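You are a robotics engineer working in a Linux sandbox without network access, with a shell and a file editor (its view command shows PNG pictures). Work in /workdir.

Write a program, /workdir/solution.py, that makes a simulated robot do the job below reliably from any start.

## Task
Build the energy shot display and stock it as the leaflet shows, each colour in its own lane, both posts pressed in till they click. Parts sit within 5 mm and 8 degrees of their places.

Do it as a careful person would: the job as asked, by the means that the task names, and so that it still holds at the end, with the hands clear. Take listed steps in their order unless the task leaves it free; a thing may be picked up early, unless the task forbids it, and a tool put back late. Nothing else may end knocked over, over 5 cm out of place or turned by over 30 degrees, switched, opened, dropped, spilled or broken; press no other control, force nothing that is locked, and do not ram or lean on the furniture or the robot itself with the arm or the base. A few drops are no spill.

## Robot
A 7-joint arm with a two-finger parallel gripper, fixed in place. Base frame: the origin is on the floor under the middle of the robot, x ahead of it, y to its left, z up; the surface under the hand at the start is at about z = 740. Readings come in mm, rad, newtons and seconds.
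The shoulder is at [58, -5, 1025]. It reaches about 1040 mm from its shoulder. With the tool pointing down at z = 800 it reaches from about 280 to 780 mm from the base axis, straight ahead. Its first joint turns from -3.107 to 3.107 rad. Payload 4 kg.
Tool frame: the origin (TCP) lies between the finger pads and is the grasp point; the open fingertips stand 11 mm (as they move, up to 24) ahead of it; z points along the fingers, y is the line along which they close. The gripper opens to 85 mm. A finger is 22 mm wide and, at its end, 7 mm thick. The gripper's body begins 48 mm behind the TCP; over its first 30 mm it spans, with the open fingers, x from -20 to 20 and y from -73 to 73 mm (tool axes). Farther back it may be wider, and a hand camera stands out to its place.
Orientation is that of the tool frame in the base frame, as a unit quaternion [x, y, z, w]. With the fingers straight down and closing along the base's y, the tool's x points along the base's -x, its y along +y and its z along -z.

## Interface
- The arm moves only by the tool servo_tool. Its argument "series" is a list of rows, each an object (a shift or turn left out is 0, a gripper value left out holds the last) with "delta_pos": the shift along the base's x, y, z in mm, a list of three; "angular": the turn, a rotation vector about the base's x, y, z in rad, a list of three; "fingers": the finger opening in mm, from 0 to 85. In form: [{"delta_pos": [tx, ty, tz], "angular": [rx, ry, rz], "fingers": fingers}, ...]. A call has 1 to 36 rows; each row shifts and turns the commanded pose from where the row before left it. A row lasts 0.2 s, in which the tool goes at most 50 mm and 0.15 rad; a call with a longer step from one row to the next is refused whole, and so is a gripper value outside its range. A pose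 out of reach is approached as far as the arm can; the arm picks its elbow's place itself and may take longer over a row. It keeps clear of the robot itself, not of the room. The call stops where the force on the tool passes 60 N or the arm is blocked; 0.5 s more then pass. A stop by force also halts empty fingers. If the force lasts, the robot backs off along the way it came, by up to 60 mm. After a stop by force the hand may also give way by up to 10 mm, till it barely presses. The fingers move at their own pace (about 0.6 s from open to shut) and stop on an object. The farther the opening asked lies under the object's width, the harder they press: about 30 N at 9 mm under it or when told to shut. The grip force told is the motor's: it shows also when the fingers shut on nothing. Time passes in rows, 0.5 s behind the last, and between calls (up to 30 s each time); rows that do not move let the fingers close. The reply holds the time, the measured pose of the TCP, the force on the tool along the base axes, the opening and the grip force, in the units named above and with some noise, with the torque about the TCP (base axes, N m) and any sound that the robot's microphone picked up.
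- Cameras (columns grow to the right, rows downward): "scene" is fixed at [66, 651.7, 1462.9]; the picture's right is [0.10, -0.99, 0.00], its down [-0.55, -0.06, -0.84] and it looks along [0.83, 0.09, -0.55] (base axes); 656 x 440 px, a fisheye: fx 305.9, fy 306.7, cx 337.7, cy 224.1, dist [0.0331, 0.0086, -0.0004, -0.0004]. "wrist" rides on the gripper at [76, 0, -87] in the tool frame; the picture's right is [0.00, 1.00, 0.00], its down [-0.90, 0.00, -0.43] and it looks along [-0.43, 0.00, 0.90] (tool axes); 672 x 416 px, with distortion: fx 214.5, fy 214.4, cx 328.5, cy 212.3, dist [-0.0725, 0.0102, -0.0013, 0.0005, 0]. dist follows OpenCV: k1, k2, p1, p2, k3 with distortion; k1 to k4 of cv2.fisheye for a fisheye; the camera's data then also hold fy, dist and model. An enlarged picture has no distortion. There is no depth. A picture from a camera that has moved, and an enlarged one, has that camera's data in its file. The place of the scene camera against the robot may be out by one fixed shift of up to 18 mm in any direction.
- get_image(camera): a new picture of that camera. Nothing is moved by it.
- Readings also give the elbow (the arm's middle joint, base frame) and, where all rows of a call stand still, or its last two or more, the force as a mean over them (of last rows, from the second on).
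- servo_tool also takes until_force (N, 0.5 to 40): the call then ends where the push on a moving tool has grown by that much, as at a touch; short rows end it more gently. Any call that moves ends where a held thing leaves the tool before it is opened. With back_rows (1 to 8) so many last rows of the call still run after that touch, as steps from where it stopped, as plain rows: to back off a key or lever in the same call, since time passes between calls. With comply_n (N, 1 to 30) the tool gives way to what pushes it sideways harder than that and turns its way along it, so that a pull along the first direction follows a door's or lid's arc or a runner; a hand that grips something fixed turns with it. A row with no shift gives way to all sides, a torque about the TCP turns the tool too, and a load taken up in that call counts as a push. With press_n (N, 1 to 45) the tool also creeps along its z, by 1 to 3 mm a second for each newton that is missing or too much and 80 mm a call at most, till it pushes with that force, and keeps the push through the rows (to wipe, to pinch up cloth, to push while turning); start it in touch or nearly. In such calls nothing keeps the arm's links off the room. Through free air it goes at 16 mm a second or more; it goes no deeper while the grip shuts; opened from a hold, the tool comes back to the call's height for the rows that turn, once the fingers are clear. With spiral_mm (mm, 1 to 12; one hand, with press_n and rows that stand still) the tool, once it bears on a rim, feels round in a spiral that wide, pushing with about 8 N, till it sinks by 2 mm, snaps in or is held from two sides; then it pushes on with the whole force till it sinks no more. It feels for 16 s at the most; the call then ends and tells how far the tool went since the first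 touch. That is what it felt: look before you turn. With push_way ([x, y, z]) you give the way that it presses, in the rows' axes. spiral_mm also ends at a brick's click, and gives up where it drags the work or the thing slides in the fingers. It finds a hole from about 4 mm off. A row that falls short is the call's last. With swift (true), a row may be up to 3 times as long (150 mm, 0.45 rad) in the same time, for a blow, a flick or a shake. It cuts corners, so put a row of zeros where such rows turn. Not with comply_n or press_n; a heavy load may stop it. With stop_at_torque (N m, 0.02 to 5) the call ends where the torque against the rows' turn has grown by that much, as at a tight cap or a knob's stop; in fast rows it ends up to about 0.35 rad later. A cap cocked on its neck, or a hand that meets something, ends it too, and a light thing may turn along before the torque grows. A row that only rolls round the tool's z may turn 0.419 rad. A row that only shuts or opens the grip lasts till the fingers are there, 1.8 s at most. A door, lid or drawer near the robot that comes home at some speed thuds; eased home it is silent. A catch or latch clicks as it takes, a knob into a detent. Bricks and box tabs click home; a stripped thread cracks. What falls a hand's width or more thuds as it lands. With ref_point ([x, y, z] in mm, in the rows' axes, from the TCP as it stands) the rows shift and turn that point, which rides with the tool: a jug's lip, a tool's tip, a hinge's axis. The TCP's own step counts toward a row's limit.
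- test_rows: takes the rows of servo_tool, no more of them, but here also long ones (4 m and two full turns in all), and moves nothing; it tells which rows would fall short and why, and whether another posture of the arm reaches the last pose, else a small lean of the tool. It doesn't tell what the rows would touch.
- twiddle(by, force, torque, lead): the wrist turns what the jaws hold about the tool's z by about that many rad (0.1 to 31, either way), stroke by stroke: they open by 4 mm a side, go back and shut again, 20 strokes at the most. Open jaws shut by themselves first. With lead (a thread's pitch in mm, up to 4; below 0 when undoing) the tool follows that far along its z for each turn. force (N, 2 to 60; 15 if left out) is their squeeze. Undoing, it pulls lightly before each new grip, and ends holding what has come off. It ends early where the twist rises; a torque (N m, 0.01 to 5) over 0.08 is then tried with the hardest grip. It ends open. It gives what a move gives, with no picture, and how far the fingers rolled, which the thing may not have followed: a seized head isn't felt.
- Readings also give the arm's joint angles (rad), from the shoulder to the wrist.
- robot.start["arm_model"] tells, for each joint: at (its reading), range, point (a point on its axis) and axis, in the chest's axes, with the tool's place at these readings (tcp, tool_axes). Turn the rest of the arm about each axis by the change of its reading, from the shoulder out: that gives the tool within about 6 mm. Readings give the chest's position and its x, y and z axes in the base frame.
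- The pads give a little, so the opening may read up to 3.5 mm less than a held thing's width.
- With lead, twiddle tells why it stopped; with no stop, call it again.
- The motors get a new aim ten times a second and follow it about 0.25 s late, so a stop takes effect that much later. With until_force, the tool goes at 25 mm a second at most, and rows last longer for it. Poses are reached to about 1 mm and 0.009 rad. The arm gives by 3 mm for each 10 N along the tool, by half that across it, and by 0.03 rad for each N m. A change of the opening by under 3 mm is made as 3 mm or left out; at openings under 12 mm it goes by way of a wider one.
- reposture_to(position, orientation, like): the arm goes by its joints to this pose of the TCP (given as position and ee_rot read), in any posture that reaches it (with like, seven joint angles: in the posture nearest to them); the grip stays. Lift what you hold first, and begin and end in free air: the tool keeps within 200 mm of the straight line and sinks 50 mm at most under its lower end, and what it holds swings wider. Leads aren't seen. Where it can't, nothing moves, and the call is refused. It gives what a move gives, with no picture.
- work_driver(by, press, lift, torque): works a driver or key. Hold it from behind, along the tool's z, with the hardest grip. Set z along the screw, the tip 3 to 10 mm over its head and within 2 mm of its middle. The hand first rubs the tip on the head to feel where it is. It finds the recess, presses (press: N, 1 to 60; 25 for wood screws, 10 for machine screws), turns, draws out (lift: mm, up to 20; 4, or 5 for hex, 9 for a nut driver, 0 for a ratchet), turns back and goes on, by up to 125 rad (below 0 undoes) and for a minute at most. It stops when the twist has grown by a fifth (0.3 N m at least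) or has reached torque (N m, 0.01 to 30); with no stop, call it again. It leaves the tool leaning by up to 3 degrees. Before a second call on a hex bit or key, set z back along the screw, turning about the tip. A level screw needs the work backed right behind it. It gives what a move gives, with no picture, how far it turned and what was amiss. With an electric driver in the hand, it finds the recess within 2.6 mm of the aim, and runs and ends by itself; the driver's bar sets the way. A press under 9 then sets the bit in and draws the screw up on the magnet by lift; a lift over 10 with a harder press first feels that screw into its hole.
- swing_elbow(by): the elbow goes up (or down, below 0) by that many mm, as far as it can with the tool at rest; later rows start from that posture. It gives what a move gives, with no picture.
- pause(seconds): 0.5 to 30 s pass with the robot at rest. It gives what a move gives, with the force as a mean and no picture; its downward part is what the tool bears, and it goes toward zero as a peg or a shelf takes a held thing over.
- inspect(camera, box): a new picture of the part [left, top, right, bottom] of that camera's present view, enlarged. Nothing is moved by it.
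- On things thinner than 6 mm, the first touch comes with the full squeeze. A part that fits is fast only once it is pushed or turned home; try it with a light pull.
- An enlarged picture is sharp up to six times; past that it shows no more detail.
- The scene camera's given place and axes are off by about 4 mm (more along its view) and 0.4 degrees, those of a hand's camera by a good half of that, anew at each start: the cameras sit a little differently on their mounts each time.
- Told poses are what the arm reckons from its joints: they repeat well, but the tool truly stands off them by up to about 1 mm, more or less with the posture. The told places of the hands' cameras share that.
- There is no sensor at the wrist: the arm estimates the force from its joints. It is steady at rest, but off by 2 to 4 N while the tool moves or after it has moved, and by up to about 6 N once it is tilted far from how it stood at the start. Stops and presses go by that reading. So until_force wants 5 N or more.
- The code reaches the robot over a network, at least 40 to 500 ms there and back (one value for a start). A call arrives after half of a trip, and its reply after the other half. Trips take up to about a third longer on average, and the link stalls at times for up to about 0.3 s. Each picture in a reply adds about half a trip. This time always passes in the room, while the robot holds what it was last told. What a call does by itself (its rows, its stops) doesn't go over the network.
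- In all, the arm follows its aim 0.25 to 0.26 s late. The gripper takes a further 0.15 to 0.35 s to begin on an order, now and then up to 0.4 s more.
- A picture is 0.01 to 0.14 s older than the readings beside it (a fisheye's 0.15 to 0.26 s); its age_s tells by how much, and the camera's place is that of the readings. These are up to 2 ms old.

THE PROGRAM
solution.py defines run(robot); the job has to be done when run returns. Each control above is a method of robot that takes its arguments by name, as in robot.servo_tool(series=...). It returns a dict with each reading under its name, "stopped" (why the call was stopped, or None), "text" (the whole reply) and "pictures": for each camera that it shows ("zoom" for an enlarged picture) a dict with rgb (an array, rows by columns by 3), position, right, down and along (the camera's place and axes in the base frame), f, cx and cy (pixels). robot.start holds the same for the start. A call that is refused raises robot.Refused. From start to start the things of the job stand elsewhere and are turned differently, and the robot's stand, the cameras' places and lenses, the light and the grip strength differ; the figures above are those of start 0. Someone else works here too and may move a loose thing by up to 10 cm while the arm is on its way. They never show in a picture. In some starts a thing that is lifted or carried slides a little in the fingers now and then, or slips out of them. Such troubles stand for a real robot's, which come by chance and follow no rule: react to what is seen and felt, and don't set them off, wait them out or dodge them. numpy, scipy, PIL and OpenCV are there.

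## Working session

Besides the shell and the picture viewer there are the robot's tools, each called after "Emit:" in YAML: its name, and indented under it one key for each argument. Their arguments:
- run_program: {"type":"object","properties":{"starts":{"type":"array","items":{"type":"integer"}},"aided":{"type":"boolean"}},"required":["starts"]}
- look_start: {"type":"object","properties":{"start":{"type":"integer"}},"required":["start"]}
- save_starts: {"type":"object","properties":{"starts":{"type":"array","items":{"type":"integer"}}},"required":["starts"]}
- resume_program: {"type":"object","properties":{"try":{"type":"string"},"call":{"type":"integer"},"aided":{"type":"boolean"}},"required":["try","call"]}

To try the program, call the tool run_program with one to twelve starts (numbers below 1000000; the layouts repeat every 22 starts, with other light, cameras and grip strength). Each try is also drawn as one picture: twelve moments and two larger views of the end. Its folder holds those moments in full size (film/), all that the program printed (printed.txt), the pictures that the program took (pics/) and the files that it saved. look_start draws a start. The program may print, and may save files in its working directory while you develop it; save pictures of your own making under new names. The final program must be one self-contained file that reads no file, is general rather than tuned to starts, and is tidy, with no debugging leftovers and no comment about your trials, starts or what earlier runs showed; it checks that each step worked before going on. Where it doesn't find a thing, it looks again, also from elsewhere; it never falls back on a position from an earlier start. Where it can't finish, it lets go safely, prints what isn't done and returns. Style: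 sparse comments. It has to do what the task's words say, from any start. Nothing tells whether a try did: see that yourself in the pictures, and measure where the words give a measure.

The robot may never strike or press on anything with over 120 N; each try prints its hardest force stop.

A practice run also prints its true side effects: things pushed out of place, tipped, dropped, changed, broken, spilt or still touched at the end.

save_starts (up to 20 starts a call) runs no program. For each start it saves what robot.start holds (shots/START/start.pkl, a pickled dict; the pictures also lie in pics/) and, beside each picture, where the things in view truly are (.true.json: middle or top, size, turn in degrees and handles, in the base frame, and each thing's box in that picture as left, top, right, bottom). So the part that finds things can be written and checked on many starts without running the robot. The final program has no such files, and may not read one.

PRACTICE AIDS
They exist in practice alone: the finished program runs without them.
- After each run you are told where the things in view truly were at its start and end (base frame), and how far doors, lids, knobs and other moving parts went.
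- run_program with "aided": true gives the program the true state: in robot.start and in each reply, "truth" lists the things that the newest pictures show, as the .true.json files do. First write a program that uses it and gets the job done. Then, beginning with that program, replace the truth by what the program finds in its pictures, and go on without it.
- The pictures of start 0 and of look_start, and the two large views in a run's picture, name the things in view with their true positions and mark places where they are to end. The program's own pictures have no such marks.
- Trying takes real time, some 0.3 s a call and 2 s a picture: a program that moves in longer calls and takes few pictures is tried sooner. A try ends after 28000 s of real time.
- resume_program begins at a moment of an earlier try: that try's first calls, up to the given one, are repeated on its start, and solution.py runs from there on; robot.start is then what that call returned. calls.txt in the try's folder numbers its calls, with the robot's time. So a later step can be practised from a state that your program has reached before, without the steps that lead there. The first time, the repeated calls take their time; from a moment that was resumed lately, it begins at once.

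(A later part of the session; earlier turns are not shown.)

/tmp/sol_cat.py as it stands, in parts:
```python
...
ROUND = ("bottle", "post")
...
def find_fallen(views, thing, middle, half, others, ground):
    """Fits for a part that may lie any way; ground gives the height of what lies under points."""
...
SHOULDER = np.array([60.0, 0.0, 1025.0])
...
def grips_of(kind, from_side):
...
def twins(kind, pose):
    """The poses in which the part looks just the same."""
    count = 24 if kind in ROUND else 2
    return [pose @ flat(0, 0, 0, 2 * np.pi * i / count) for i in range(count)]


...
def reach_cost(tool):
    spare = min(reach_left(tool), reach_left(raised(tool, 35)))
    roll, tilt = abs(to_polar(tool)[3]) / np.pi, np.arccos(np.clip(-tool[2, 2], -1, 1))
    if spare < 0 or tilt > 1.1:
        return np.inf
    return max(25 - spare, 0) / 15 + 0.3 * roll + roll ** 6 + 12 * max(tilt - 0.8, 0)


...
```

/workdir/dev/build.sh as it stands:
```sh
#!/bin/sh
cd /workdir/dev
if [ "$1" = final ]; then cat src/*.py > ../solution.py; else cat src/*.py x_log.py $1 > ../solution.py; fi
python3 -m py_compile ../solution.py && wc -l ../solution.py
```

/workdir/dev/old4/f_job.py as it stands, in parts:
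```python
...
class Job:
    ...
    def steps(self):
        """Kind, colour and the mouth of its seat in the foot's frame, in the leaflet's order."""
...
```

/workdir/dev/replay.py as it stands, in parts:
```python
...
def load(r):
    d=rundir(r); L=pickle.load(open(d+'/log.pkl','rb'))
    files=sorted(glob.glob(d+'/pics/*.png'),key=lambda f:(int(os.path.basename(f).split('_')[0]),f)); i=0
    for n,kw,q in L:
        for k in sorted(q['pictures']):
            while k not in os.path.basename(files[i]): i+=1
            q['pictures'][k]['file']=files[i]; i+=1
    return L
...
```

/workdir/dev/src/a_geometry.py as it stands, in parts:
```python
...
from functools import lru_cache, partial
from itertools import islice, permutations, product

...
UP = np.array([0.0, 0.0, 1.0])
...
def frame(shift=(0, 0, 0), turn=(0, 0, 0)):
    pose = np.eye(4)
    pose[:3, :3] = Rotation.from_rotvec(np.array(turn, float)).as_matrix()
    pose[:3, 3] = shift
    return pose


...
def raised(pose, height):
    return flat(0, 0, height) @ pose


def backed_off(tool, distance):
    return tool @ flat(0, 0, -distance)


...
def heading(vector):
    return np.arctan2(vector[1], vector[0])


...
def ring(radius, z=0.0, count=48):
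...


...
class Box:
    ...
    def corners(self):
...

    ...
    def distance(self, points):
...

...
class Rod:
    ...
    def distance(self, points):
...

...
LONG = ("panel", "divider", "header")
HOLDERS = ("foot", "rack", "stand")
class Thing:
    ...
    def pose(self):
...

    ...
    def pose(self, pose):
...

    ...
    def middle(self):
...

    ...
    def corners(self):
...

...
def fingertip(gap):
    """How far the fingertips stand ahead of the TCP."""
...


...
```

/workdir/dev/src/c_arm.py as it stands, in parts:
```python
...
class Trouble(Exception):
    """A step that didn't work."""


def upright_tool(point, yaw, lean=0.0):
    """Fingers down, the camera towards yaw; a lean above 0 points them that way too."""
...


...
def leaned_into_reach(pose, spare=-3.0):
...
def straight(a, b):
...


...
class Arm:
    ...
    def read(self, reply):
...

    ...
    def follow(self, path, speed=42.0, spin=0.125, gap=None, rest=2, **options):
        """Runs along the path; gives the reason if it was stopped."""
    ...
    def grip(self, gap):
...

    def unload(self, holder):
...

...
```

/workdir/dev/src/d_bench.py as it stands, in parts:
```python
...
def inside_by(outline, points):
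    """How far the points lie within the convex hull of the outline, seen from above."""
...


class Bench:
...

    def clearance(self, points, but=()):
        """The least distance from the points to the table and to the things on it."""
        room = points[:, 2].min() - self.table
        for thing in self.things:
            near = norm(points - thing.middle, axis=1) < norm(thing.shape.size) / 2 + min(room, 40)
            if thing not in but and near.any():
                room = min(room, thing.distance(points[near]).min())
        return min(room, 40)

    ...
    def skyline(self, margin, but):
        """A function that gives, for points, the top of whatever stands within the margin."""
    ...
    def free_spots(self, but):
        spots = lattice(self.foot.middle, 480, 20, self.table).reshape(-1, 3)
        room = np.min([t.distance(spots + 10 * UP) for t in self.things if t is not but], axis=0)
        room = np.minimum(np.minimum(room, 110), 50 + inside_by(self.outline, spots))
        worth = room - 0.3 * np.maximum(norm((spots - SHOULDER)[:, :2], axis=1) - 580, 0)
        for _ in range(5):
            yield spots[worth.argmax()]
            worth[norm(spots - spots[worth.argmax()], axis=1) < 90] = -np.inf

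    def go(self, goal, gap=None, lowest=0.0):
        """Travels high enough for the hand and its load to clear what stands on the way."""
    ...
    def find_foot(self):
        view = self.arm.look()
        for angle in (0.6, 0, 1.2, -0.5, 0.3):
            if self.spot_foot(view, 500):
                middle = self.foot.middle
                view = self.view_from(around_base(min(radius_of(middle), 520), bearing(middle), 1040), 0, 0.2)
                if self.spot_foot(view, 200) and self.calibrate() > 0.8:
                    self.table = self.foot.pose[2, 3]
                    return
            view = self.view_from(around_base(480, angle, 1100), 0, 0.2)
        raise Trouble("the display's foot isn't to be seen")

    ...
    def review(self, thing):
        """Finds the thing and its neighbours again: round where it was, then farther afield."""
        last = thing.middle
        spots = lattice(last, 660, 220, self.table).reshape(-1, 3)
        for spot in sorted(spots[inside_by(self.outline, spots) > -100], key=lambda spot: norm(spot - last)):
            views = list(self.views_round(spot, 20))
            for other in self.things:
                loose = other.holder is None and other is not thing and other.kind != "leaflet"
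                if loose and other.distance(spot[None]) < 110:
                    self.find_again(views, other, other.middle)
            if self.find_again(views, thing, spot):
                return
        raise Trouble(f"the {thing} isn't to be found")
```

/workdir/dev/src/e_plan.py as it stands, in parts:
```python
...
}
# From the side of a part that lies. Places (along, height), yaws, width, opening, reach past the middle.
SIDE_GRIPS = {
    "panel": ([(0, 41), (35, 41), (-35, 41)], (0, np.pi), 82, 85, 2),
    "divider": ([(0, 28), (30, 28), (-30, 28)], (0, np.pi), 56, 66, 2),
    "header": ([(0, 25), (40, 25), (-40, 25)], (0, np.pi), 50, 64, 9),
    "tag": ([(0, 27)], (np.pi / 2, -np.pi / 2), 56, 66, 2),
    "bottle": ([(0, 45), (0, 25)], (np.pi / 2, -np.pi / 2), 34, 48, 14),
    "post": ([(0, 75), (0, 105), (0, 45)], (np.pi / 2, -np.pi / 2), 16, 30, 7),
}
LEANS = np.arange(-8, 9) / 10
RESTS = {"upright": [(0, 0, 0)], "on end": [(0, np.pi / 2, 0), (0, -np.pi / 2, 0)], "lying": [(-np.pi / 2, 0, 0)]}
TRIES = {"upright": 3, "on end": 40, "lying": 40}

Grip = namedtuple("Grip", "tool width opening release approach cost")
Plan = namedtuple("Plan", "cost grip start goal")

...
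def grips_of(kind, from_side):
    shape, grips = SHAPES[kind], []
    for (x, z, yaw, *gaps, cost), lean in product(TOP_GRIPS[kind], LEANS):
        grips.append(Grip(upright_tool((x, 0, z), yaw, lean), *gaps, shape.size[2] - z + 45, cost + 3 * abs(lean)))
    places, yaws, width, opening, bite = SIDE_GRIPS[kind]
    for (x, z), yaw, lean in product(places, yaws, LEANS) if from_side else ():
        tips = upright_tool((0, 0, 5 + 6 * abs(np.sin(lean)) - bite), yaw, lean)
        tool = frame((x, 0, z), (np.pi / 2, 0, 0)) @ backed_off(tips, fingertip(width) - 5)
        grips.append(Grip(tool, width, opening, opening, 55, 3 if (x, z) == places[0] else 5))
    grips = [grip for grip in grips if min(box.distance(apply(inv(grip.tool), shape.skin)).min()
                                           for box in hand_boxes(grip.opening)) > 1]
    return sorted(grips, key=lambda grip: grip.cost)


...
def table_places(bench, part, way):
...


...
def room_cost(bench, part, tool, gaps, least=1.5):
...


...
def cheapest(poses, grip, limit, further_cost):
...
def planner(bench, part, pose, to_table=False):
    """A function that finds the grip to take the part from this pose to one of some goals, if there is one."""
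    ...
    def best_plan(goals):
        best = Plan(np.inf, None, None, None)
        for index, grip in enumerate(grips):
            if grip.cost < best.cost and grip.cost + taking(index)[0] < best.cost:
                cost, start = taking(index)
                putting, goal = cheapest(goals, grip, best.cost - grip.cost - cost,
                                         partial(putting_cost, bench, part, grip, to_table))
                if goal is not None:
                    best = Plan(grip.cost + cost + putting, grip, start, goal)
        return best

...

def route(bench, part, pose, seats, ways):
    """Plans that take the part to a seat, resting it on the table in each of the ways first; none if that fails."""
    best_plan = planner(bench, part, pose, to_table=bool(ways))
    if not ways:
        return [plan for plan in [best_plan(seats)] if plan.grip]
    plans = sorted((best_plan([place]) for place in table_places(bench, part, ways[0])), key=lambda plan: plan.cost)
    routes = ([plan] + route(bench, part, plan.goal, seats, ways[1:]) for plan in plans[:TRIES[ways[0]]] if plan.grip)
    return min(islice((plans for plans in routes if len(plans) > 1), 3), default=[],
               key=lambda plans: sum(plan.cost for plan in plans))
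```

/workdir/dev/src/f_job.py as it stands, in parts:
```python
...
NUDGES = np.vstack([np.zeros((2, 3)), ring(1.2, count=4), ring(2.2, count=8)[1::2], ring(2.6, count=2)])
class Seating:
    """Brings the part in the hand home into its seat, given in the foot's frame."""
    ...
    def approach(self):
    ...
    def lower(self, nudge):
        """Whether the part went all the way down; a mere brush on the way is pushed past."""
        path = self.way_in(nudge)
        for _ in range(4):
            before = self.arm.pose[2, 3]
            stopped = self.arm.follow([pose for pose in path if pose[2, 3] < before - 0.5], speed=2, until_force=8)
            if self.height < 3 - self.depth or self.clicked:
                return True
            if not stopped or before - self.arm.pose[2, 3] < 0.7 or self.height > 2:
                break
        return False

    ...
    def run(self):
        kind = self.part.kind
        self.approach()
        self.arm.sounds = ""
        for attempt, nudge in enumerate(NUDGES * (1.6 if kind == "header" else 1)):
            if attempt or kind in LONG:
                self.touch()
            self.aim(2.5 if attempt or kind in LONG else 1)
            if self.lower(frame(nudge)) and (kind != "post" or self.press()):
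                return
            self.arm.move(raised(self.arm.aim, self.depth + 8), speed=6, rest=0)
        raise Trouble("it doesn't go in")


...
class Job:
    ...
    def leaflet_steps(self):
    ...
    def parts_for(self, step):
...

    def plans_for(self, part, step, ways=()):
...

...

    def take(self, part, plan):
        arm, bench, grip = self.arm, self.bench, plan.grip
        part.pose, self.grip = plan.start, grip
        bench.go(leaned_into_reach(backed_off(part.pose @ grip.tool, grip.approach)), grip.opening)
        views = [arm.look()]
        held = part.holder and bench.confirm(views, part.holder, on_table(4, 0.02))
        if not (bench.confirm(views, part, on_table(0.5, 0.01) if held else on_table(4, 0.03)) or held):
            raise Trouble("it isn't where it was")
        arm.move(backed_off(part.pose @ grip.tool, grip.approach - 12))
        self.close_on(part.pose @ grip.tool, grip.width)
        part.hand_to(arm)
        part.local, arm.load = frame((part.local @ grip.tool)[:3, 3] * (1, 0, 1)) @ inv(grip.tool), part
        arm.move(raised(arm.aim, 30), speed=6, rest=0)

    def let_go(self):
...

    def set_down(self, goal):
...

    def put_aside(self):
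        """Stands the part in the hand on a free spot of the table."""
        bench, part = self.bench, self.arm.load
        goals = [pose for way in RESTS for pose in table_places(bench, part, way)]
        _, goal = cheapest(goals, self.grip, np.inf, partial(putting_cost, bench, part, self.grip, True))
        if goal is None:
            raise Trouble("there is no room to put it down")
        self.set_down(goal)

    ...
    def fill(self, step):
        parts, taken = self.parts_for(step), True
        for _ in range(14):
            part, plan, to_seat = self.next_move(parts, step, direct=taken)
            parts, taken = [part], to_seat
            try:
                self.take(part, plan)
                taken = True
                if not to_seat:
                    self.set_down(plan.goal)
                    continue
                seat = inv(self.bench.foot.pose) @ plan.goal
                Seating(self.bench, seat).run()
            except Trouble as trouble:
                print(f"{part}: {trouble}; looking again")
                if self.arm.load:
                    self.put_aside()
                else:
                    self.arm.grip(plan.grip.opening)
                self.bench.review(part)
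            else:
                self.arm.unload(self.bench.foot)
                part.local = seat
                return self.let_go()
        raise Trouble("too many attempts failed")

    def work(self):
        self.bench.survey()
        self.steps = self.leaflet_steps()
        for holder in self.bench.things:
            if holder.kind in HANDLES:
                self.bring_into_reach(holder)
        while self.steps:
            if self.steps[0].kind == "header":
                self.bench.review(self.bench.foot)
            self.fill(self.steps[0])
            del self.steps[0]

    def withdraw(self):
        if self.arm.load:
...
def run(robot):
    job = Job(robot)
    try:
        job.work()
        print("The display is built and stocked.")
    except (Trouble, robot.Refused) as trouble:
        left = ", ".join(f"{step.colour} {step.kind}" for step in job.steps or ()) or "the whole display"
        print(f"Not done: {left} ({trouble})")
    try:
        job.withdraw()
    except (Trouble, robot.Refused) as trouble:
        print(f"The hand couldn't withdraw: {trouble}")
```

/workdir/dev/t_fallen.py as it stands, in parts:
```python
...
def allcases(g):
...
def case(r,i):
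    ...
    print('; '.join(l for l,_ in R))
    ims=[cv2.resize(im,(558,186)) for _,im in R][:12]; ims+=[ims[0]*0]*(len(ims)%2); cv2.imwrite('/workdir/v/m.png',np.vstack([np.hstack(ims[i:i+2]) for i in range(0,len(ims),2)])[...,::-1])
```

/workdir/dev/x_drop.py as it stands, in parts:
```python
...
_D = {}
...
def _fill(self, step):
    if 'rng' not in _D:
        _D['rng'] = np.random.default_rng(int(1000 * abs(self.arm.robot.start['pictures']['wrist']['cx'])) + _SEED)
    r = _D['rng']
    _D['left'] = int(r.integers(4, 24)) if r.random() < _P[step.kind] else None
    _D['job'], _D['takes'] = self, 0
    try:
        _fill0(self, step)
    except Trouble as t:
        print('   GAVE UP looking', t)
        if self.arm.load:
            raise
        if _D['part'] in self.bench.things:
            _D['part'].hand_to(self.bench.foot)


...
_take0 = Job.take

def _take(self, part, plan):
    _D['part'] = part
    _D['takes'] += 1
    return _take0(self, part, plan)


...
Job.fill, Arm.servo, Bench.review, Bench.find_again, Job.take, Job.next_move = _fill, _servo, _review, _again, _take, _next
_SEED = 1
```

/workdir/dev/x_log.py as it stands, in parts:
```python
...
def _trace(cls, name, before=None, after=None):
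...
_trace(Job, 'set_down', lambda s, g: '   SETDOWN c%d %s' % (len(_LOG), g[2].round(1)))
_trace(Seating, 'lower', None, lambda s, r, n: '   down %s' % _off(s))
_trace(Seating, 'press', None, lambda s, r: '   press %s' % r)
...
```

```bash
cd /workdir/dev && rm -rf old6 && cp -r src old6 && python3 - <<'E'
import re
def sub(f,a,b,n=1):
    s=open('src/'+f).read(); assert s.count(a)>=1,(f,a); open('src/'+f,'w').write(s.replace(a,b) if n==0 else s.replace(a,b,n))
sub('c_arm.py','''    """A step that didn't work."""
''','''    """Something didn't work, but may when it is tried afresh."""


class Impasse(Exception):
    """There is no way to go on."""
''')
sub('d_bench.py','''    def clearance(self, points, but=()):''','''    def distance(self, points, but):
        return np.min([thing.distance(points) for thing in self.things if thing is not but], axis=0)

    def clearance(self, points, but=()):''')
sub('d_bench.py','''        room = np.min([t.distance(spots + 10 * UP) for t in self.things if t is not but], axis=0)
        room = np.minimum(np.minimum(room, 110), 50 + inside_by(self.outline, spots))
''','''        room = np.minimum(self.distance(spots + 10 * UP, but).clip(max=110), 50 + inside_by(self.outline, spots))
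''')
sub('d_bench.py','''raise Trouble(f"the {thing} isn't to be found")''','''raise Impasse(f"the {thing} isn't to be found")''')
sub('d_bench.py','''raise Trouble("the display's foot''','''raise Impasse("the display's foot''')
sub('e_plan.py','''# From the side of a part that lies. Places (along, height), yaws, width, opening, reach past the middle.
SIDE_GRIPS = {
    "panel": ([(0, 41), (35, 41), (-35, 41)], (0, np.pi), 82, 85, 2),
    "divider": ([(0, 28), (30, 28), (-30, 28)], (0, np.pi), 56, 66, 2),
    "header": ([(0, 25), (40, 25), (-40, 25)], (0, np.pi), 50, 64, 9),
    "tag": ([(0, 27)], (np.pi / 2, -np.pi / 2), 56, 66, 2),
    "bottle": ([(0, 45), (0, 25)], (np.pi / 2, -np.pi / 2), 34, 48, 14),
    "post": ([(0, 75), (0, 105), (0, 45)], (np.pi / 2, -np.pi / 2), 16, 30, 7),
}''','''# From the side of a part that lies. Places (along, reach past the middle, height), yaw, width, opening.
SIDE_GRIPS = {
    "panel": ([(0, 2, 41), (35, 2, 41), (-35, 2, 41)], 0, 82, 85),
    "divider": ([(0, 2, 28), (30, 2, 28), (-30, 2, 28)], 0, 56, 66),
    "header": ([(0, 9, 25), (40, 9, 25), (-40, 9, 25)], 0, 50, 64),
    "tag": ([(0, 2, 27)], np.pi / 2, 56, 66),
    "bottle": ([(0, 14, 45), (0, 14, 25), (0, 8, 45)], np.pi / 2, 34, 48),
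    "post": ([(0, 7, 75), (0, 7, 105), (0, 7, 45)], np.pi / 2, 16, 30),
}''')
sub('e_plan.py','''    places, yaws, width, opening, bite = SIDE_GRIPS[kind]
    for (x, z), yaw, lean in product(places, yaws, LEANS) if from_side else ():
        tips = upright_tool((0, 0, 5 + 6 * abs(np.sin(lean)) - bite), yaw, lean)
        tool = frame((x, 0, z), (np.pi / 2, 0, 0)) @ backed_off(tips, fingertip(width) - 5)
        grips.append(Grip(tool, width, opening, opening, 55, 3 if (x, z) == places[0] else 5))''','''    places, yaw, width, opening = SIDE_GRIPS[kind]
    for place, turn, lean in product(places, (0, np.pi), LEANS) if from_side else ():
        tips = upright_tool((0, 0, 5 + 6 * abs(np.sin(lean))), yaw + turn, lean)
        tool = frame(place, (np.pi / 2, 0, 0)) @ backed_off(tips, fingertip(width) - 5)
        grips.append(Grip(tool, width, opening, opening, 55, 3 if place == places[0] else 5))''')
open('src/e_plan.py','a').write('''

def way_out(bench, part, gap):
    """The tool's poses, first and last, that drag a hemmed-in part into the open under the fingertips."""
    def room_at(shift):
        return bench.distance(part.skin + shift, part).min() if inside_by(bench.outline, top + shift) > -10 else -np.inf

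    top, shifts = part.middle[None] + part.shape.size[1] / 2 * UP, []
    for way in ring(15, count=72):
        rooms = takewhile(lambda room: room > -5, (room_at(count * way) for count in range(1, 19)))
        shifts += [(count / 2 - min(room, 45), count * way) for count, room in enumerate(rooms, 1)]
    yaw = heading(part.pose[:, part.shape.size.argmax()])
    for (_, shift), turn in product(sorted(shifts, key=lambda pair: pair[0]), (0, np.pi)):
        tools = [leaned_into_reach(upright_tool(tip, yaw + turn), spare=20) for tip in np.linspace(top[0], top[0] + shift, 8)]
        tools = [backed_off(tool, fingertip(gap)) for tool in tools]
        if all(room_cost(bench, part, tool, (gap,)) < np.inf for tool in tools):
            return tools
    raise Impasse(f"no grip gets at the {part}")
''')
sub('a_geometry.py','from itertools import islice, permutations, product','from itertools import islice, permutations, product, takewhile')
sub('f_job.py','''            if self.height < 3 - self.depth or self.clicked:
                return True''','''            if abs(self.height + self.depth) < 3 or self.clicked:
                return True''')
sub('f_job.py','''        self.approach()
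        self.arm.sounds = ""
        for attempt, nudge in enumerate(NUDGES * (1.6 if kind == "header" else 1)):
''','''        for attempt, nudge in enumerate(NUDGES * (1.6 if kind == "header" else 1)):
            self.approach()
            self.arm.sounds = ""
''')
s=open('src/f_job.py').read()
a=s.index('    def put_aside(self):'); b=s.index('    def work(self):')
s=s[:a]+'''    def empty_hand(self):
        """Sets the part in the hand, if there is one, on a free spot of the table."""
        bench, part = self.bench, self.arm.load
        if part:
            goals = [pose for way in RESTS for pose in table_places(bench, part, way)]
            _, goal = cheapest(goals, self.grip, np.inf, partial(putting_cost, bench, part, self.grip, True))
            if goal is None:
                raise Impasse(f"there is no room to put the {part} down")
            self.set_down(goal)
        elif self.arm.squeeze > 2:
            self.arm.grip(min(self.arm.gap + 16, 85))

    def drag_out(self, part):
        arm, gap = self.arm, 20 if part.kind == "bottle" else 12
        path = way_out(self.bench, part, gap)
        self.bench.go(raised(path[0], 25), gap)
        if arm.follow(straight(arm.aim, raised(path[0], -15)), speed=2, until_force=6):
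            arm.follow([raised(tool, arm.pose[2, 3] - tool[2, 3]) for tool in path], speed=5, press_n=7, push_way=[0, 0, -1])
        self.bench.review(part)

    def next_move(self, parts, step, direct):
        """A part and plans that seat it, at once or by way of the table."""
        rising = [("upright",)] + [("on end",), ("on end", "upright")] * (step.kind in LONG)
        laid = [("lying", *ways) for ways in rising[-2:]]
        for ways, part in product([()] + (rising + laid if direct else laid + rising), parts):
            plans = self.plans_for(part, step, ways)
            if plans:
                return part, plans
        return parts[0], []

    def seat(self, part, goal):
        seat = inv(self.bench.foot.pose) @ goal
        Seating(self.bench, seat).run()
        self.arm.unload(self.bench.foot)
        part.local = seat

    def fill(self, step):
        parts, direct, in_doubt = self.parts_for(step), True, False
        for _ in range(16):
            try:
                if in_doubt:
                    self.empty_hand()
                    self.bench.review(parts[0])
                part, plans = self.next_move(parts, step, direct)
                parts, direct, in_doubt = [part], len(plans) < 2, False
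                if not plans:
                    self.drag_out(part)
                    continue
                self.take(part, plans[0])
                direct = True
                if len(plans) == 1:
                    return self.seat(part, plans[0].goal)
                self.set_down(plans[0].goal)
            except Trouble as trouble:
                print(f"{parts[0]}: {trouble}; looking again")
                in_doubt = True
        raise Impasse("too many attempts failed")

'''+s[b:]
s=s.replace('''            self.fill(self.steps[0])
            del self.steps[0]
''','''            self.fill(self.steps[0])
            del self.steps[0]
            self.let_go()
''').replace('''        if self.arm.load:
            self.put_aside()
        angle''','''        self.empty_hand()
        angle''').replace('(Trouble, robot.Refused)','(Trouble, Impasse, robot.Refused)')
open('src/f_job.py','w').write(s)
E
cat > t_replan.py <<'E'
"""chain of moves for each saved fallen case"""
from t_fallen import *
def chain(a):
    c,V,b,th,T=case(*a); f='/tmp/pose_%s_%d.pkl'%a
    if not os.path.exists(f):
        g=find_fallen(V,th,c['middle'],150,b.things,b.skyline(0,th))[0]; pickle.dump((g.pose,g.score),open(f,'wb'))
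    th.pose,sc=pickle.load(open(f,'rb'))
    if sc<0.48: return ''
    b.things=[t for t in b.things if t is th or t.kind in ('leaflet',)+HOLDERS or t.corners[:,2].min()<b.table+32]
    j=Job.__new__(Job); j.bench=b; j.arm=b.arm; out='%s#%d %s'%(a[0][1:],a[1],th.kind[:3]); t0=time.time()
    free=[s for s in j.leaflet_steps() if s[:2]==(th.kind,th.colour) and all(t is th or norm(t.pose[:3,3]-(b.foot.pose@s.seat)[:3,3])>5 for t in b.things[1:])]
    for i in range(6):
        _,plans=j.next_move([th],free[0],True)
        if not plans:
            try: p=way_out(b,th,20 if th.kind=='bottle' else 12)
            except Impasse: return out+' NONE(d0 %.0f)'%b.distance(th.skin,th).min()
            s=(p[-1]-p[0])[:3,3]*(1,1,0); th.pose=frame(s)@th.pose; out+=' D%.0f>%.0f'%(norm(s),b.distance(th.skin,th).min())
            if abs(th.pose[2,1])<0.99: break
            continue
        plan=plans[0]
        out+=' %s%.0f'%('S' if len(plans)==1 else 'ELU'[np.abs(plan.goal[2,:3]).argmax()],plan.cost)
        if len(plans)==1: break
        th.pose=plan.goal
    return out+'(%d)'%(time.time()-t0)
if __name__=='__main__':
    C=allcases(sys.argv[1])
    for a in sys.argv:
        if a.startswith('only='): C=[c for c in C if '%s#%d'%(c[0][1:],c[1]) in a[5:].split(',')]
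    print('; '.join(filter(None,mp.Pool(2).map(chain,C,1))))
E
timeout 570 python3 t_replan.py '01[58]'
```

```text
15:2#0 pan S0(0); 15:2#1 div NONE(d0 -0); 15:2#2 div E7 S7(2); 15:2#5 tag U14 S1(0); 15:2#6 tag U9 S1(0); 15:2#7 tag U7 S2(0); 15:2#8 tag U6 S2(1); 15:2#9 tag U7 S2(0); 15:2#10 pos S0(0); 15:2#11 pos L6 U18 S0(19); 15:6#0 pan E10 S6(1); 15:6#1 hea S2(0); 15:6#2 bot S0(0); 15:6#3 pan E9 S6(2); 15:6#4 pan E5 S6(2); 15:6#5 pan E9 S6(2); 15:6#6 div D15>16 E14 S4(3); 15:6#7 div E4 S4(3); 15:6#8 div E10 S4(1); 15:6#9 bot L4 U8 S0(23); 15:6#10 bot S1(0); 15:6#11 tag L7 U6 S1(6); 15:6#12 tag U6 S1(0); 15:6#13 tag U8 S1(0); 15:6#16 hea L6 E5 S4(7); 15:7#0 hea E3 S3(2); 15:7#1 pan NONE(d0 -4); 15:7#2 div NONE(d0 -1); 15:7#3 div E10 S4(2); 15:7#4 div E12 S4(1); 15:7#5 div E12 S4(1); 15:7#6 bot S0(0); 15:7#7 bot U4 S0(3); 15:7#10 tag D135>38(0); 15:7#11 tag U6 S0(0); 18:13#0 pan S1(0); 18:13#4 pan S1(0); 18:13#5 bot U6 S1(8); 18:13#6 tag U6 S1(0); 18:13#7 pos U7 S0(2); 18:13#8 pos U7 S0(1); 18:13#10 pos U7 S0(1); 18:13#12 hea E4 S5(1); 18:3#0 pan S1(0); 18:3#1 pan L7 E6 S3(8); 18:3#2 pan E5 S3(2); 18:3#3 pan E6 S3(1); 18:3#4 bot NONE(d0 -1); 18:3#5 bot NONE(d0 -2); 18:3#6 bot U7 S0(2); 18:3#7 bot S1(0); 18:3#8 bot L4 U8 S0(12); 18:3#9 tag S2(0); 18:3#10 pos U8 S0(1); 18:3#11 pos U8 S0(1); 18:3#13 hea S2(0); 18:9#0 pan S1(0); 18:9#1 bot L9 U11 S0(18); 18:9#2 bot S0(0); 18:9#3 bot U21 S0(1); 18:9#4 bot U21 S0(1); 18:9#7 bot U21 S0(1); 18:9#8 tag U8 S2(0); 18:9#9 pos U7 S0(2)
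```

```bash
cd /workdir/dev && cat > t_dbg.py <<'E'
from t_fallen import *
def load(r,i):
    c,V,b,th,T=case(r,i); th.pose,sc=pickle.load(open('/tmp/pose_%s_%d.pkl'%(r,i),'rb'))
    b.things=[t for t in b.things if t is th or t.kind in ('leaflet',)+HOLDERS or t.corners[:,2].min()<b.table+32]
    return b,th
def planview(b,th,label):
    im=np.full((330,330,3),255,np.uint8); f=lambda p:np.int32((p[:,:2]-th.middle[:2])*(0.7,-0.7)+165)
    cv2.polylines(im,[f(b.outline)],True,(0,200,0))
    for t in b.things: cv2.polylines(im,[cv2.convexHull(f(t.corners))],True,(0,0,255) if t is th else (0,0,0))
    cv2.line(im,(165,165),tuple(f(SHOULDER[None])[0].tolist()),(255,200,0))
    cv2.putText(im,label+' %.2f'%th.pose[2,1],(3,14),0,0.5,(255,0,0),1); return im
if __name__=='__main__':
    ims=[]
    for r,i in (('015:2',1),('015:7',1),('015:7',2),('018:3',4),('015:6',6),('018:9',3)):
        b,th=load(r,i); ims.append(planview(b,th,'%s#%d'%(r,i)))
    cv2.imwrite('/workdir/v/m.png',np.vstack([np.hstack(ims[:3]),np.hstack(ims[3:])]))
    for g in grips_of('bottle',True):
        if g.approach==55:
            for p in twins('bottle',th.pose):
                t=p@g.tool
                if t[2,2]<-0.4 and reach_cost(t)<99 and g.tool[2,2]<-0.4: print(g.cost,g.tool[:3,3],round(g.tool[2,2],2),round(t[2,1],2),round(reach_cost(t),1),round(room_cost(b,th,t,(34,48),-2),1))
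E
python3 t_dbg.py | head -30
```

```text
3 [ 0.   -7.6  57.66] -0.72 0.71 3.2 inf
3 [ 0.   -8.36 56.37] -0.64 0.71 2.5 inf
3 [ 0.   -8.36 56.37] -0.64 0.5 1.0 inf
3 [ 0.   -8.95 54.96] -0.56 0.71 1.9 inf
3 [ 0.   -8.95 54.96] -0.56 0.5 0.1 inf
3 [ 0.   -9.36 53.46] -0.48 0.71 1.6 inf
3 [ 0.   -9.36 53.46] -0.48 0.5 0.1 inf
3 [ 0.   -9.36 53.46] -0.48 -0.71 1.7 inf
3 [ 0.   -9.36 53.46] -0.48 -0.5 0.2 inf
3 [ 0.   -8.95 54.96] -0.56 -0.71 2.0 inf
3 [ 0.   -8.95 54.96] -0.56 -0.5 0.2 inf
3 [ 0.   -8.36 56.37] -0.64 -0.71 2.7 inf
3 [ 0.   -8.36 56.37] -0.64 -0.5 1.1 inf
3 [ 0.   -7.6  57.66] -0.72 -0.71 3.3 inf
5 [ 0.   -7.6  37.66] -0.72 0.71 3.2 inf
5 [ 0.   -7.6  37.66] -0.72 0.5 2.8 inf
5 [ 0.   -8.36 36.37] -0.64 0.71 2.5 inf
5 [ 0.   -8.36 36.37] -0.64 0.5 0.7 inf
5 [ 0.   -8.95 34.96] -0.56 0.71 1.9 inf
5 [ 0.   -8.95 34.96] -0.56 0.5 0.1 inf
5 [ 0.   -9.36 33.46] -0.48 0.71 2.3 inf
5 [ 0.   -9.36 33.46] -0.48 0.5 0.1 inf
5 [ 0.   -9.36 33.46] -0.48 0.26 1.5 10.6
5 [ 0.   -9.36 33.46] -0.48 -0.71 2.4 inf
5 [ 0.   -9.36 33.46] -0.48 -0.5 0.2 inf
5 [ 0.   -9.36 33.46] -0.48 -0.26 1.5 10.6
5 [ 0.   -8.95 34.96] -0.56 -0.71 2.0 inf
5 [ 0.   -8.95 34.96] -0.56 -0.5 0.2 inf
5 [ 0.   -8.36 36.37] -0.64 -0.71 2.6 inf
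5 [ 0.   -8.36 36.37] -0.64 -0.5 0.8 inf
```

View /workdir/v/m.png

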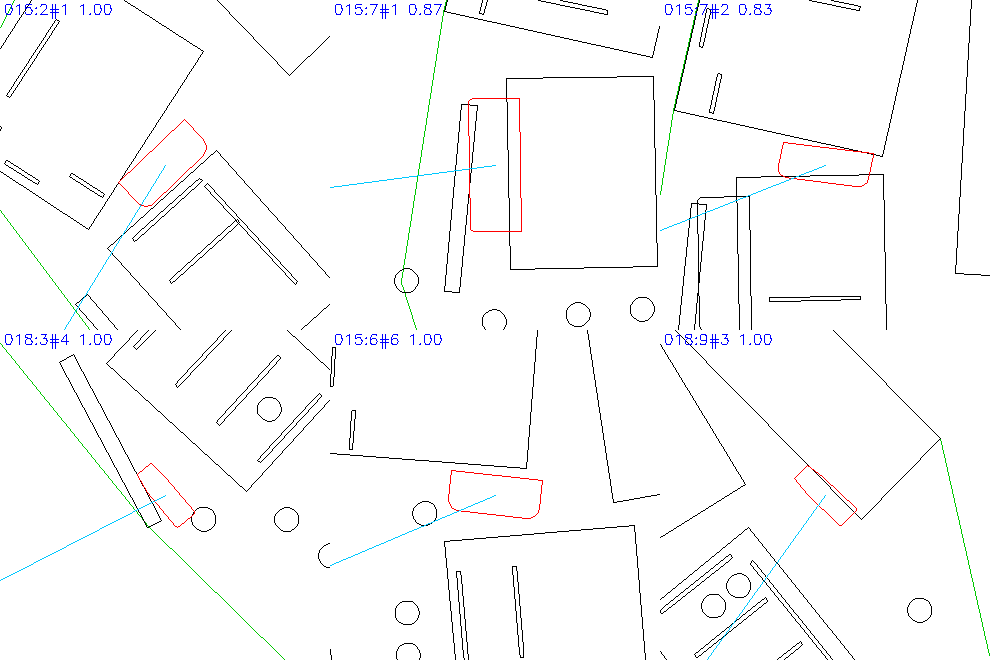

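```bash
cd /workdir/dev && python3 - <<'E'
def sub(f,a,b,n=1):
    s=open('src/'+f).read(); assert s.count(a)>=1,(f,a); open('src/'+f,'w').write(s.replace(a,b) if n==0 else s.replace(a,b,n))
s=open('src/e_plan.py').read()
s=s[:s.index('def way_out')]+'''def way_out(bench, part):
    """The tool's pose that pins a hemmed-in part under the fingertips, and the shift that drags it into the open."""
    def room_at(shift):
        on_bench = inside_by(bench.outline, part.middle[None] + shift) > -10
        return bench.distance(part.skin + shift, part).min() if on_bench else -np.inf

    def cost(tool):
        return reach_cost(tool) + room_cost(bench, part, tool, (DRAG_GAP,))

    shifts = []
    for way in ring(15, count=72):
        rooms = takewhile(lambda room: room > -5, (room_at(count * way) for count in range(1, 19)))
        shifts += [(count - min(room, 45), count * way) for count, room in enumerate(rooms, 1)]
    places, across = SIDE_GRIPS[part.kind][:2]
    yaws = across + np.arange(0, 8, 4 if part.kind in ROUND else 1) * np.pi / 4
    pins = [frame((x, -part.shape.size[1] / 2, z), (np.pi / 2, 0, 0)) @ upright_tool((0, 0, 0), yaw, lean)
            for (x, _, z), yaw, lean in product(places, yaws, (0, -0.3, 0.3))]
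    tools = [backed_off(pose @ pin, fingertip(DRAG_GAP)) for pose, pin in product(twins(part.kind, part.pose), pins)]
    tools = sorted((tool for tool in tools if tool[2, 2] < -0.8), key=lambda tool: cost(tool) + 20 * tool[2, 2])
    for (_, shift), tool in product(sorted(shifts, key=lambda pair: pair[0])[:100], tools[:6]):
        if all(cost(frame(share * shift) @ tool) < np.inf for share in np.linspace(0, 1, 8)):
            return tool, shift
    raise Trouble("no grip gets at it")
'''
s=s.replace('LEANS = np.arange(-8, 9) / 10\n','LEANS = np.arange(-8, 9) / 10\nDRAG_GAP = 12\n')
open('src/e_plan.py','w').write(s)
s=open('src/f_job.py').read()
a=s.index('    def drag_out'); b=s.index('    def seat(')
s=s[:a]+'''    def drag_out(self, part):
        arm, (tool, shift) = self.arm, way_out(self.bench, part)
        self.bench.go(raised(tool, 25), DRAG_GAP)
        if arm.follow(straight(arm.aim, raised(tool, -15)), speed=2, until_force=6):
            arm.follow(straight(arm.aim, frame(shift) @ arm.aim), speed=5, press_n=7, push_way=[0, 0, -1])

    def next_move(self, parts, step, misses):
        """A part and plans that seat it, maybe by way of the table; each missed grip brings another approach."""
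        rising = [("upright",)] + [("on end",), ("on end", "upright")] * (step.kind in LONG)
        laid = [("lying", *ways) for ways in rising[-2:]]
        for ways, part in product([()] + (rising + laid, laid + rising, [])[misses % 3], parts):
            plans = self.plans_for(part, step, ways)
            if plans:
                return part, plans
        return parts[0], []

'''+s[b:]
a=s.index('    def fill('); b=s.index('    def work(')
s=s[:a]+'''    def fill(self, step):
        parts, misses, in_doubt = self.parts_for(step), 0, False
        for _ in range(16):
            try:
                if in_doubt:
                    self.empty_hand()
                    self.bench.review(parts[0])
                part, plans = self.next_move(parts, step, misses)
                parts, misses, in_doubt = [part], misses + (len(plans) != 1), not plans
                if not plans:
                    self.drag_out(part)
                    misses = 0
                    continue
                self.take(part, plans[0])
                misses = 0
                if len(plans) == 1:
                    return self.seat(part, plans[0].goal)
                self.set_down(plans[0].goal)
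            except Trouble as trouble:
                print(f"{parts[0]}: {trouble}; looking again")
                in_doubt = True
        raise Impasse("too many attempts failed")

'''+s[b:]
open('src/f_job.py','w').write(s)
s=open('t_replan.py').read()
s=s.replace("free[0],True)","free[0],0)").replace("p=way_out(b,th,20 if th.kind=='bottle' else 12)","p,s=way_out(b,th)").replace("except Impasse","except Trouble").replace("s=(p[-1]-p[0])[:3,3]*(1,1,0); ","")
open('t_replan.py','w').write(s)
E
timeout 570 python3 t_replan.py '01[58]' only=15:2#1,15:7#1,15:7#2,18:3#4,15:6#6,15:7#10,15:2#11
```

```text
15:2#1 div D135>16 E10 S8(3); 15:2#11 pos L6 U18 S0(19); 15:6#6 div D15>16 E14 S4(3); 15:7#1 pan NONE(d0 -4); 15:7#2 div D225>29(2); 15:7#10 tag D135>38(0); 18:3#4 bot D45>25 U14 S0(8)
```

```bash
cd /workdir/dev && python3 - <<'E'
def sub(f,a,b,n=1):
    s=open('src/'+f).read(); assert s.count(a)>=1,(f,a); open('src/'+f,'w').write(s.replace(a,b) if n==0 else s.replace(a,b,n))
s=open('src/e_plan.py').read()
a=s.index('def route('); b=s.index('def way_out')
s=s[:a]+'''def handiest(routes):
    """The first list of plans without an awkward one in it, or else the least awkward."""
    best, least = [], np.inf
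    for plans in filter(None, routes):
        awkward = max(plan.cost for plan in plans) + len(plans)
        if awkward < least:
            best, least = plans, awkward
        if least < 11:
            break
    return best


def route(bench, part, pose, seats, ways):
    """Plans that take the part to a seat, resting it on the table in each of the ways first; none if that fails."""
    best_plan = planner(bench, part, pose, to_table=bool(ways))
    if not ways:
        return [plan for plan in [best_plan(seats)] if plan.grip]
    plans = sorted((best_plan([place]) for place in table_places(bench, part, ways[0])), key=lambda plan: plan.cost)
    routes = ([plan] + route(bench, part, plan.goal, seats, ways[1:]) for plan in plans[:TRIES[ways[0]]] if plan.grip)
    return min(islice((plans for plans in routes if len(plans) > 1), 6), default=[],
               key=lambda plans: sum(plan.cost for plan in plans))


'''+s[b:]
s=s.replace('Plan = namedtuple("Plan", "cost grip start goal")','Plan = namedtuple("Plan", "cost part grip start goal")')
s=s.replace('Plan(np.inf, None, None, None)','Plan(np.inf, part, None, None, None)').replace('Plan(grip.cost + cost + putting, grip,','Plan(grip.cost + cost + putting, part, grip,')
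open('src/e_plan.py','w').write(s)
s=open('src/f_job.py').read()
a=s.index('    def next_move'); b=s.index('    def work(')
s=s[:a]+'''    def next_moves(self, parts, step, misses):
        """Plans that seat one of the parts, maybe by way of the table; each missed grip brings another approach."""
        rising = [("upright",)] + [("on end",), ("on end", "upright")] * (step.kind in LONG)
        laid = [("lying", *ways) for ways in rising[-2:]]
        choices = [()] + (rising + laid, laid + rising, [])[misses % 3]
        return handiest(self.plans_for(part, step, ways) for ways, part in product(choices, parts))

    def seat(self, plan):
        seat = inv(self.bench.foot.pose) @ plan.goal
        Seating(self.bench, seat).run()
        self.arm.unload(self.bench.foot)
        plan.part.local = seat

    def fill(self, step):
        parts, misses, in_doubt = self.parts_for(step), 0, False
        for _ in range(16):
            try:
                if in_doubt:
                    self.empty_hand()
                    self.bench.review(parts[0])
                plans = self.next_moves(parts, step, misses)
                misses, in_doubt = misses + 1, not plans
                if not plans:
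                    misses = 0
                    self.drag_out(parts[0])
                    continue
                parts = [plans[0].part]
                if len(plans) == 1:
                    misses = 0
                    self.take(plans[0])
                    return self.seat(plans[0])
                self.take(plans[0])
                misses = 0
                self.set_down(plans[0].goal)
            except Trouble as trouble:
                print(f"{parts[0]}: {trouble}; looking again")
                in_doubt = True
        raise Impasse("too many attempts failed")

'''+s[b:]
a=s.index('    def fill('); b=s.index('    def work(')
s=s[:a]+'''    def fill(self, step):
        parts, misses, in_doubt = self.parts_for(step), 0, False
        for _ in range(16):
            try:
                if in_doubt:
                    self.empty_hand()
                    self.bench.review(parts[0])
                plans = self.next_moves(parts, step, misses)
                misses, in_doubt = misses + 1 if len(plans) > 1 else 0, not plans
                if not plans:
                    self.drag_out(parts[0])
                    continue
                parts = [plans[0].part]
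                self.take(plans[0])
                if len(plans) == 1:
                    return self.seat(plans[0])
                misses = 0
                self.set_down(plans[0].goal)
            except Trouble as trouble:
                print(f"{parts[0]}: {trouble}; looking again")
                in_doubt = True
        raise Impasse("too many attempts failed")

'''+s[b:]
s=s.replace('''    def take(self, part, plan):
        arm, bench, grip = self.arm, self.bench, plan.grip''','''    def take(self, plan):
        arm, bench, part, grip = self.arm, self.bench, plan.part, plan.grip''')
open('src/f_job.py','w').write(s)
s=open('t_replan.py').read()
s=s.replace("_,plans=j.next_move(","plans=j.next_moves(")
open('t_replan.py','w').write(s)
s=open('x_drop.py').read()
s=s.replace("def _take(self, part, plan):\n    _D['part'] = part","def _take(self, plan):\n    _D['part'] = plan.part").replace("_take0(self, part, plan)","_take0(self, plan)").replace("next_move","next_moves").replace("except Trouble as t:","except Impasse as t:").replace("raise Trouble(","raise Impasse(").replace("_SEED = 1","_SEED = 2")
open('x_drop.py','w').write(s)
s=open('x_log.py').read()
s=s.replace("_trace(Seating, 'lower'","_trace(Job, 'drag_out', lambda s, p: '   DRAG c%d' % len(_LOG))\n_trace(Job, 'next_moves', None, lambda s, r, *a: '' if len(r) == 1 else '   PLAN ' + ' '.join('%.0f' % p.cost for p in r))\n_trace(Seating, 'lower'")
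open('x_log.py','w').write(s)
E
timeout 570 python3 t_replan.py '01[58]'
```

```text
15:2#0 pan S0(0); 15:2#1 div D135>16 L5 E6 S7(26); 15:2#2 div E7 S7(2); 15:2#5 tag L5 U6 S1(7); 15:2#6 tag L5 U6 S1(7); 15:2#7 tag U7 S2(0); 15:2#8 tag U6 S2(0); 15:2#9 tag U7 S2(0); 15:2#10 pos S0(0); 15:2#11 pos L6 U7 S0(25); 15:6#0 pan L5 E6 S6(44); 15:6#1 hea S2(0); 15:6#2 bot S0(0); 15:6#3 pan L7 E6 S6(44); 15:6#4 pan E5 S6(2); 15:6#5 pan E9 S6(3); 15:6#6 div D15>16 L13 E6 S3(105); 15:6#7 div E4 S3(4); 15:6#8 div L6 E6 S4(37); 15:6#9 bot L4 U6 S0(38); 15:6#10 bot S1(0); 15:6#11 tag L7 U6 S1(9); 15:6#12 tag U6 S1(0); 15:6#13 tag U8 S1(0); 15:6#16 hea L6 E5 S4(12); 15:7#0 hea E3 S3(3); 15:7#1 pan NONE(d0 -4); 15:7#2 div D225>29(3); 15:7#3 div L6 E8 S4(107); 15:7#4 div L5 E8 S4(109); 15:7#5 div L5 E8 S4(107); 15:7#6 bot S0(0); 15:7#7 bot U4 S0(3); 15:7#10 tag D135>38(0); 15:7#11 tag U6 S0(0); 18:13#0 pan S1(0); 18:13#4 pan S1(0); 18:13#5 bot U6 S1(10); 18:13#6 tag U6 S1(0); 18:13#7 pos U7 S0(2); 18:13#8 pos U7 S0(2); 18:13#10 pos U7 S0(2); 18:13#12 hea E4 S5(1); 18:3#0 pan S1(0); 18:3#1 pan L7 E6 S3(15); 18:3#2 pan E5 S3(2); 18:3#3 pan E6 S3(1); 18:3#4 bot D45>25 L6 U7 S0(41); 18:3#5 bot D60>12 L19 U5 S0(33); 18:3#6 bot U7 S0(2); 18:3#7 bot S1(0); 18:3#8 bot L4 U7 S0(23); 18:3#9 tag S2(0); 18:3#10 pos U8 S0(1); 18:3#11 pos U8 S0(1); 18:3#13 hea S2(0); 18:9#0 pan S1(0); 18:9#1 bot L9 L4 U9 S0(56); 18:9#2 bot S0(0); 18:9#3 bot L14 U6 S0(37); 18:9#4 bot L14 U6 S0(27); 18:9#7 bot L14 U6 S0(28); 18:9#8 tag U8 S2(0); 18:9#9 pos U7 S0(2)
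```

```bash
cd /workdir && dev/build.sh x_drop.py
```

```text
1839 ../solution.py
```

Emit:
run_program:
  starts: [1,4,10]
  aided: true

```text
start 1: the program ran to its end; ended at 2438 s after 968 calls; force stops 0; side effects: ds back on the floor; picture: runs/020_start1/film.png
truly, at the start (base frame, mm): display foot middle [417.0, 511.0, 750.0], turned 120.0 degrees; lane divider middle [64.0, 755.0, 769.0], turned 39.0 degrees; lane divider middle [95.0, 716.0, 769.0], turned 39.0 degrees; lane divider middle [127.0, 677.0, 769.0], turned 39.0 degrees; lane divider middle [158.0, 638.0, 769.0], turned 39.0 degrees; yellow panel middle [200.0, 769.0, 782.0], turned -51.0 degrees; header sign middle [308.0, 366.0, 761.0], turned 133.0 degrees; orange price tag middle [-1.0, 605.0, 766.0], turned -51.0 degrees; orange shot bottle middle [432.0, 129.0, 783.0], turned -70.0 degrees; orange shot bottle middle [720.0, 136.0, 783.0], turned -126.0 degrees; orange shot bottle middle [573.0, 315.0, 783.0], turned 102.0 degrees; green price tag middle [81.0, 559.0, 766.0], turned -51.0 degrees; green shot bottle middle [557.0, 215.0, 783.0], turned -40.0 degrees; green shot bottle middle [491.0, 279.0, 783.0], turned -83.0 degrees; green shot bottle middle [592.0, 58.0, 783.0], turned 18.0 degrees; purple price tag middle [-30.0, 696.0, 766.0], turned -51.0 degrees
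truly, at the end (base frame, mm): display foot middle [417.0, 511.0, 750.0], turned 120.0 degrees; lane divider middle [360.0, 617.0, 770.0], turned 30.0 degrees; lane divider middle [400.0, 548.0, 770.0], turned 30.0 degrees; lane divider middle [441.0, 479.0, 770.0], turned 30.0 degrees; lane divider middle [137.0, 452.0, 739.0], turned 121.0 degrees; header sign middle [341.0, 466.0, 902.0], turned 120.0 degrees; orange price tag middle [535.0, 488.0, 767.0], turned -60.0 degrees; orange shot bottle middle [461.0, 444.0, 789.0], turned 35.0 degrees; orange shot bottle middle [500.0, 468.0, 789.0], turned -44.0 degrees; orange shot bottle middle [421.0, 420.0, 789.0], turned 132.0 degrees; green price tag middle [495.0, 556.0, 767.0], turned -60.0 degrees; green shot bottle middle [460.0, 536.0, 789.0], turned -1.0 degrees; green shot bottle middle [421.0, 513.0, 789.0], turned 38.0 degrees; green shot bottle middle [382.0, 490.0, 789.0], turned 67.0 degrees; purple price tag middle [455.0, 625.0, 767.0], turned -60.0 degrees; purple shot bottle middle [420.0, 606.0, 789.0], turned -116.0 degrees
                                                                                                                                                                                                                                                                                                                                                                                                                                                                                                                                                                                                                                                                                                                                                                                                                                                                                                                                                                                                                                                                                                                                                                                                                                                                                                                                  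                                                                                                                                                                                                                                                                                                                                                                                                                                                                                                                                                                                                                                                                                                                                                                                                                                                                                                                                                                                                                                                                                                                                                                                                                                                                .

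start 4: the program ran to its end; ended at 2892 s after 1101 calls; force stops 0; side effects: ds back on the floor; ds post1 on the floor; picture: runs/020_start4/film.png
truly, at the start (base frame, mm): display foot middle [391.0, 399.0, 750.0], turned -51.0 degrees; lane divider middle [139.0, 720.0, 769.0], turned 42.0 degrees; lane divider middle [173.0, 683.0, 769.0], turned 42.0 degrees; lane divider middle [207.0, 646.0, 769.0], turned 42.0 degrees; lane divider middle [240.0, 609.0, 769.0], turned 42.0 degrees; yellow panel middle [275.0, 742.0, 782.0], turned -48.0 degrees; header sign middle [221.0, 263.0, 761.0], turned -48.0 degrees; orange price tag middle [83.0, 566.0, 766.0], turned -48.0 degrees; orange shot bottle middle [486.0, 76.0, 783.0], turned -131.0 degrees; orange shot bottle middle [568.0, 31.0, 783.0], turned -16.0 degrees; orange shot bottle middle [739.0, 22.0, 783.0], turned -65.0 degrees; green price tag middle [168.0, 525.0, 766.0], turned -48.0 degrees; green shot bottle middle [742.0, 380.0, 783.0], turned 96.0 degrees; green shot bottle middle [549.0, 488.0, 783.0], turned -30.0 degrees; green shot bottle middle [410.0, 192.0, 783.0], turned 170.0 degrees; purple price tag middle [49.0, 655.0, 766.0], turned -48.0 degrees
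truly, at the end (base frame, mm): display foot middle [391.0, 399.0, 750.0], turned -51.0 degrees; lane divider middle [464.0, 303.0, 770.0], turned 39.0 degrees; lane divider middle [413.0, 365.0, 770.0], turned -141.0 degrees; lane divider middle [363.0, 427.0, 770.0], turned 39.0 degrees; lane divider middle [313.0, 490.0, 770.0], turned 39.0 degrees; yellow panel middle [-351.0, 112.0, -2.0], turned -172.0 degrees; header sign middle [512.0, 39.0, 761.0], turned 180.0 degrees; orange price tag middle [271.0, 404.0, 767.0], turned 129.0 degrees; orange shot bottle middle [338.0, 458.0, 789.0], turned 43.0 degrees; orange shot bottle middle [374.0, 488.0, 789.0], turned 69.0 degrees; orange shot bottle middle [302.0, 429.0, 789.0], turned -5.0 degrees; green price tag middle [321.0, 342.0, 767.0], turned 129.0 degrees; green shot bottle middle [353.0, 368.0, 789.0], turned 135.0 degrees; green shot bottle middle [423.0, 425.0, 789.0], turned 6.0 degrees; green shot bottle middle [389.0, 396.0, 789.0], turned -121.0 degrees; purple price tag middle [372.0, 281.0, 767.0], turned 129.0 degrees
                                                                                                                                                                                                                                                                                                                                                                                                                                                                                                                                                                                                                                                                                                                                                                                                                                                                                                                                                                                                                                                                                                                                                                                                                                                                                                                                        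                                                                                                                                                                                                                                                                                                                                                                                                                                                                                                                                                                                                                                                                                                                                                                                                                                                                                                                                                                                                                                                                                                                                                                                                                                                          .

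start 10: the program ran to its end; ended at 2571 s after 966 calls; force stops 0; side effects: ds back is still touched; picture: runs/020_start10/film.png
truly, at the start (base frame, mm): display foot middle [406.0, 397.0, 747.0], turned -44.0 degrees; lane divider middle [158.0, 694.0, 766.0], turned 30.0 degrees; lane divider middle [183.0, 651.0, 766.0], turned 30.0 degrees; lane divider middle [209.0, 608.0, 766.0], turned 30.0 degrees; lane divider middle [234.0, 565.0, 766.0], turned 30.0 degrees; yellow panel middle [295.0, 688.0, 779.0], turned -60.0 degrees; header sign middle [284.0, 219.0, 758.0], turned -49.0 degrees; orange price tag middle [71.0, 556.0, 763.0], turned -60.0 degrees; orange shot bottle middle [814.0, 331.0, 780.0], turned -159.0 degrees; orange shot bottle middle [598.0, -16.0, 780.0], turned -141.0 degrees; orange shot bottle middle [714.0, 210.0, 780.0], turned 157.0 degrees; green price tag middle [146.0, 498.0, 763.0], turned -60.0 degrees; green shot bottle middle [521.0, 222.0, 780.0], turned -165.0 degrees; green shot bottle middle [432.0, 82.0, 780.0], turned 164.0 degrees; green shot bottle middle [712.0, -61.0, 780.0], turned 150.0 degrees; purple price tag middle [57.0, 650.0, 763.0], turned -60.0 degrees
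truly, at the end (base frame, mm): display foot middle [406.0, 397.0, 747.0], turned -44.0 degrees; lane divider middle [490.0, 310.0, 767.0], turned 46.0 degrees; lane divider middle [433.0, 366.0, 767.0], turned -134.0 degrees; lane divider middle [375.0, 422.0, 767.0], turned 46.0 degrees; lane divider middle [318.0, 477.0, 767.0], turned 46.0 degrees; yellow panel middle [-11.0, 174.0, 77.0], turned -171.0 degrees; header sign middle [467.0, 118.0, 758.0], turned 30.0 degrees; orange price tag middle [286.0, 388.0, 764.0], turned -44.0 degrees; orange shot bottle middle [773.0, 651.0, 750.0], turned 41.0 degrees; orange shot bottle middle [345.0, 449.0, 786.0], turned -20.0 degrees; orange shot bottle middle [378.0, 483.0, 786.0], turned -142.0 degrees; green price tag middle [344.0, 331.0, 764.0], turned 136.0 degrees; green shot bottle middle [436.0, 428.0, 786.0], turned -102.0 degrees; green shot bottle middle [404.0, 394.0, 786.0], turned -30.0 degrees; green shot bottle middle [372.0, 361.0, 786.0], turned -149.0 degrees; purple price tag middle [401.0, 276.0, 764.0], turned -44.0 degrees
                                                                                                                                                                                                                                                                                                                                                                                                                                                                                                                                                                                                                                                                                                                                                                                                                                                                                                                                                                                                                                                                                                                                                                                                                                                                                                                                   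                                                                                                                                                                                                                                                                                                                                                                                                                                                                                                                                                                                                                                                                                                                                                                                                                                                                                                                                                                                                                                                                                                                                                                                                                                                               .
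```

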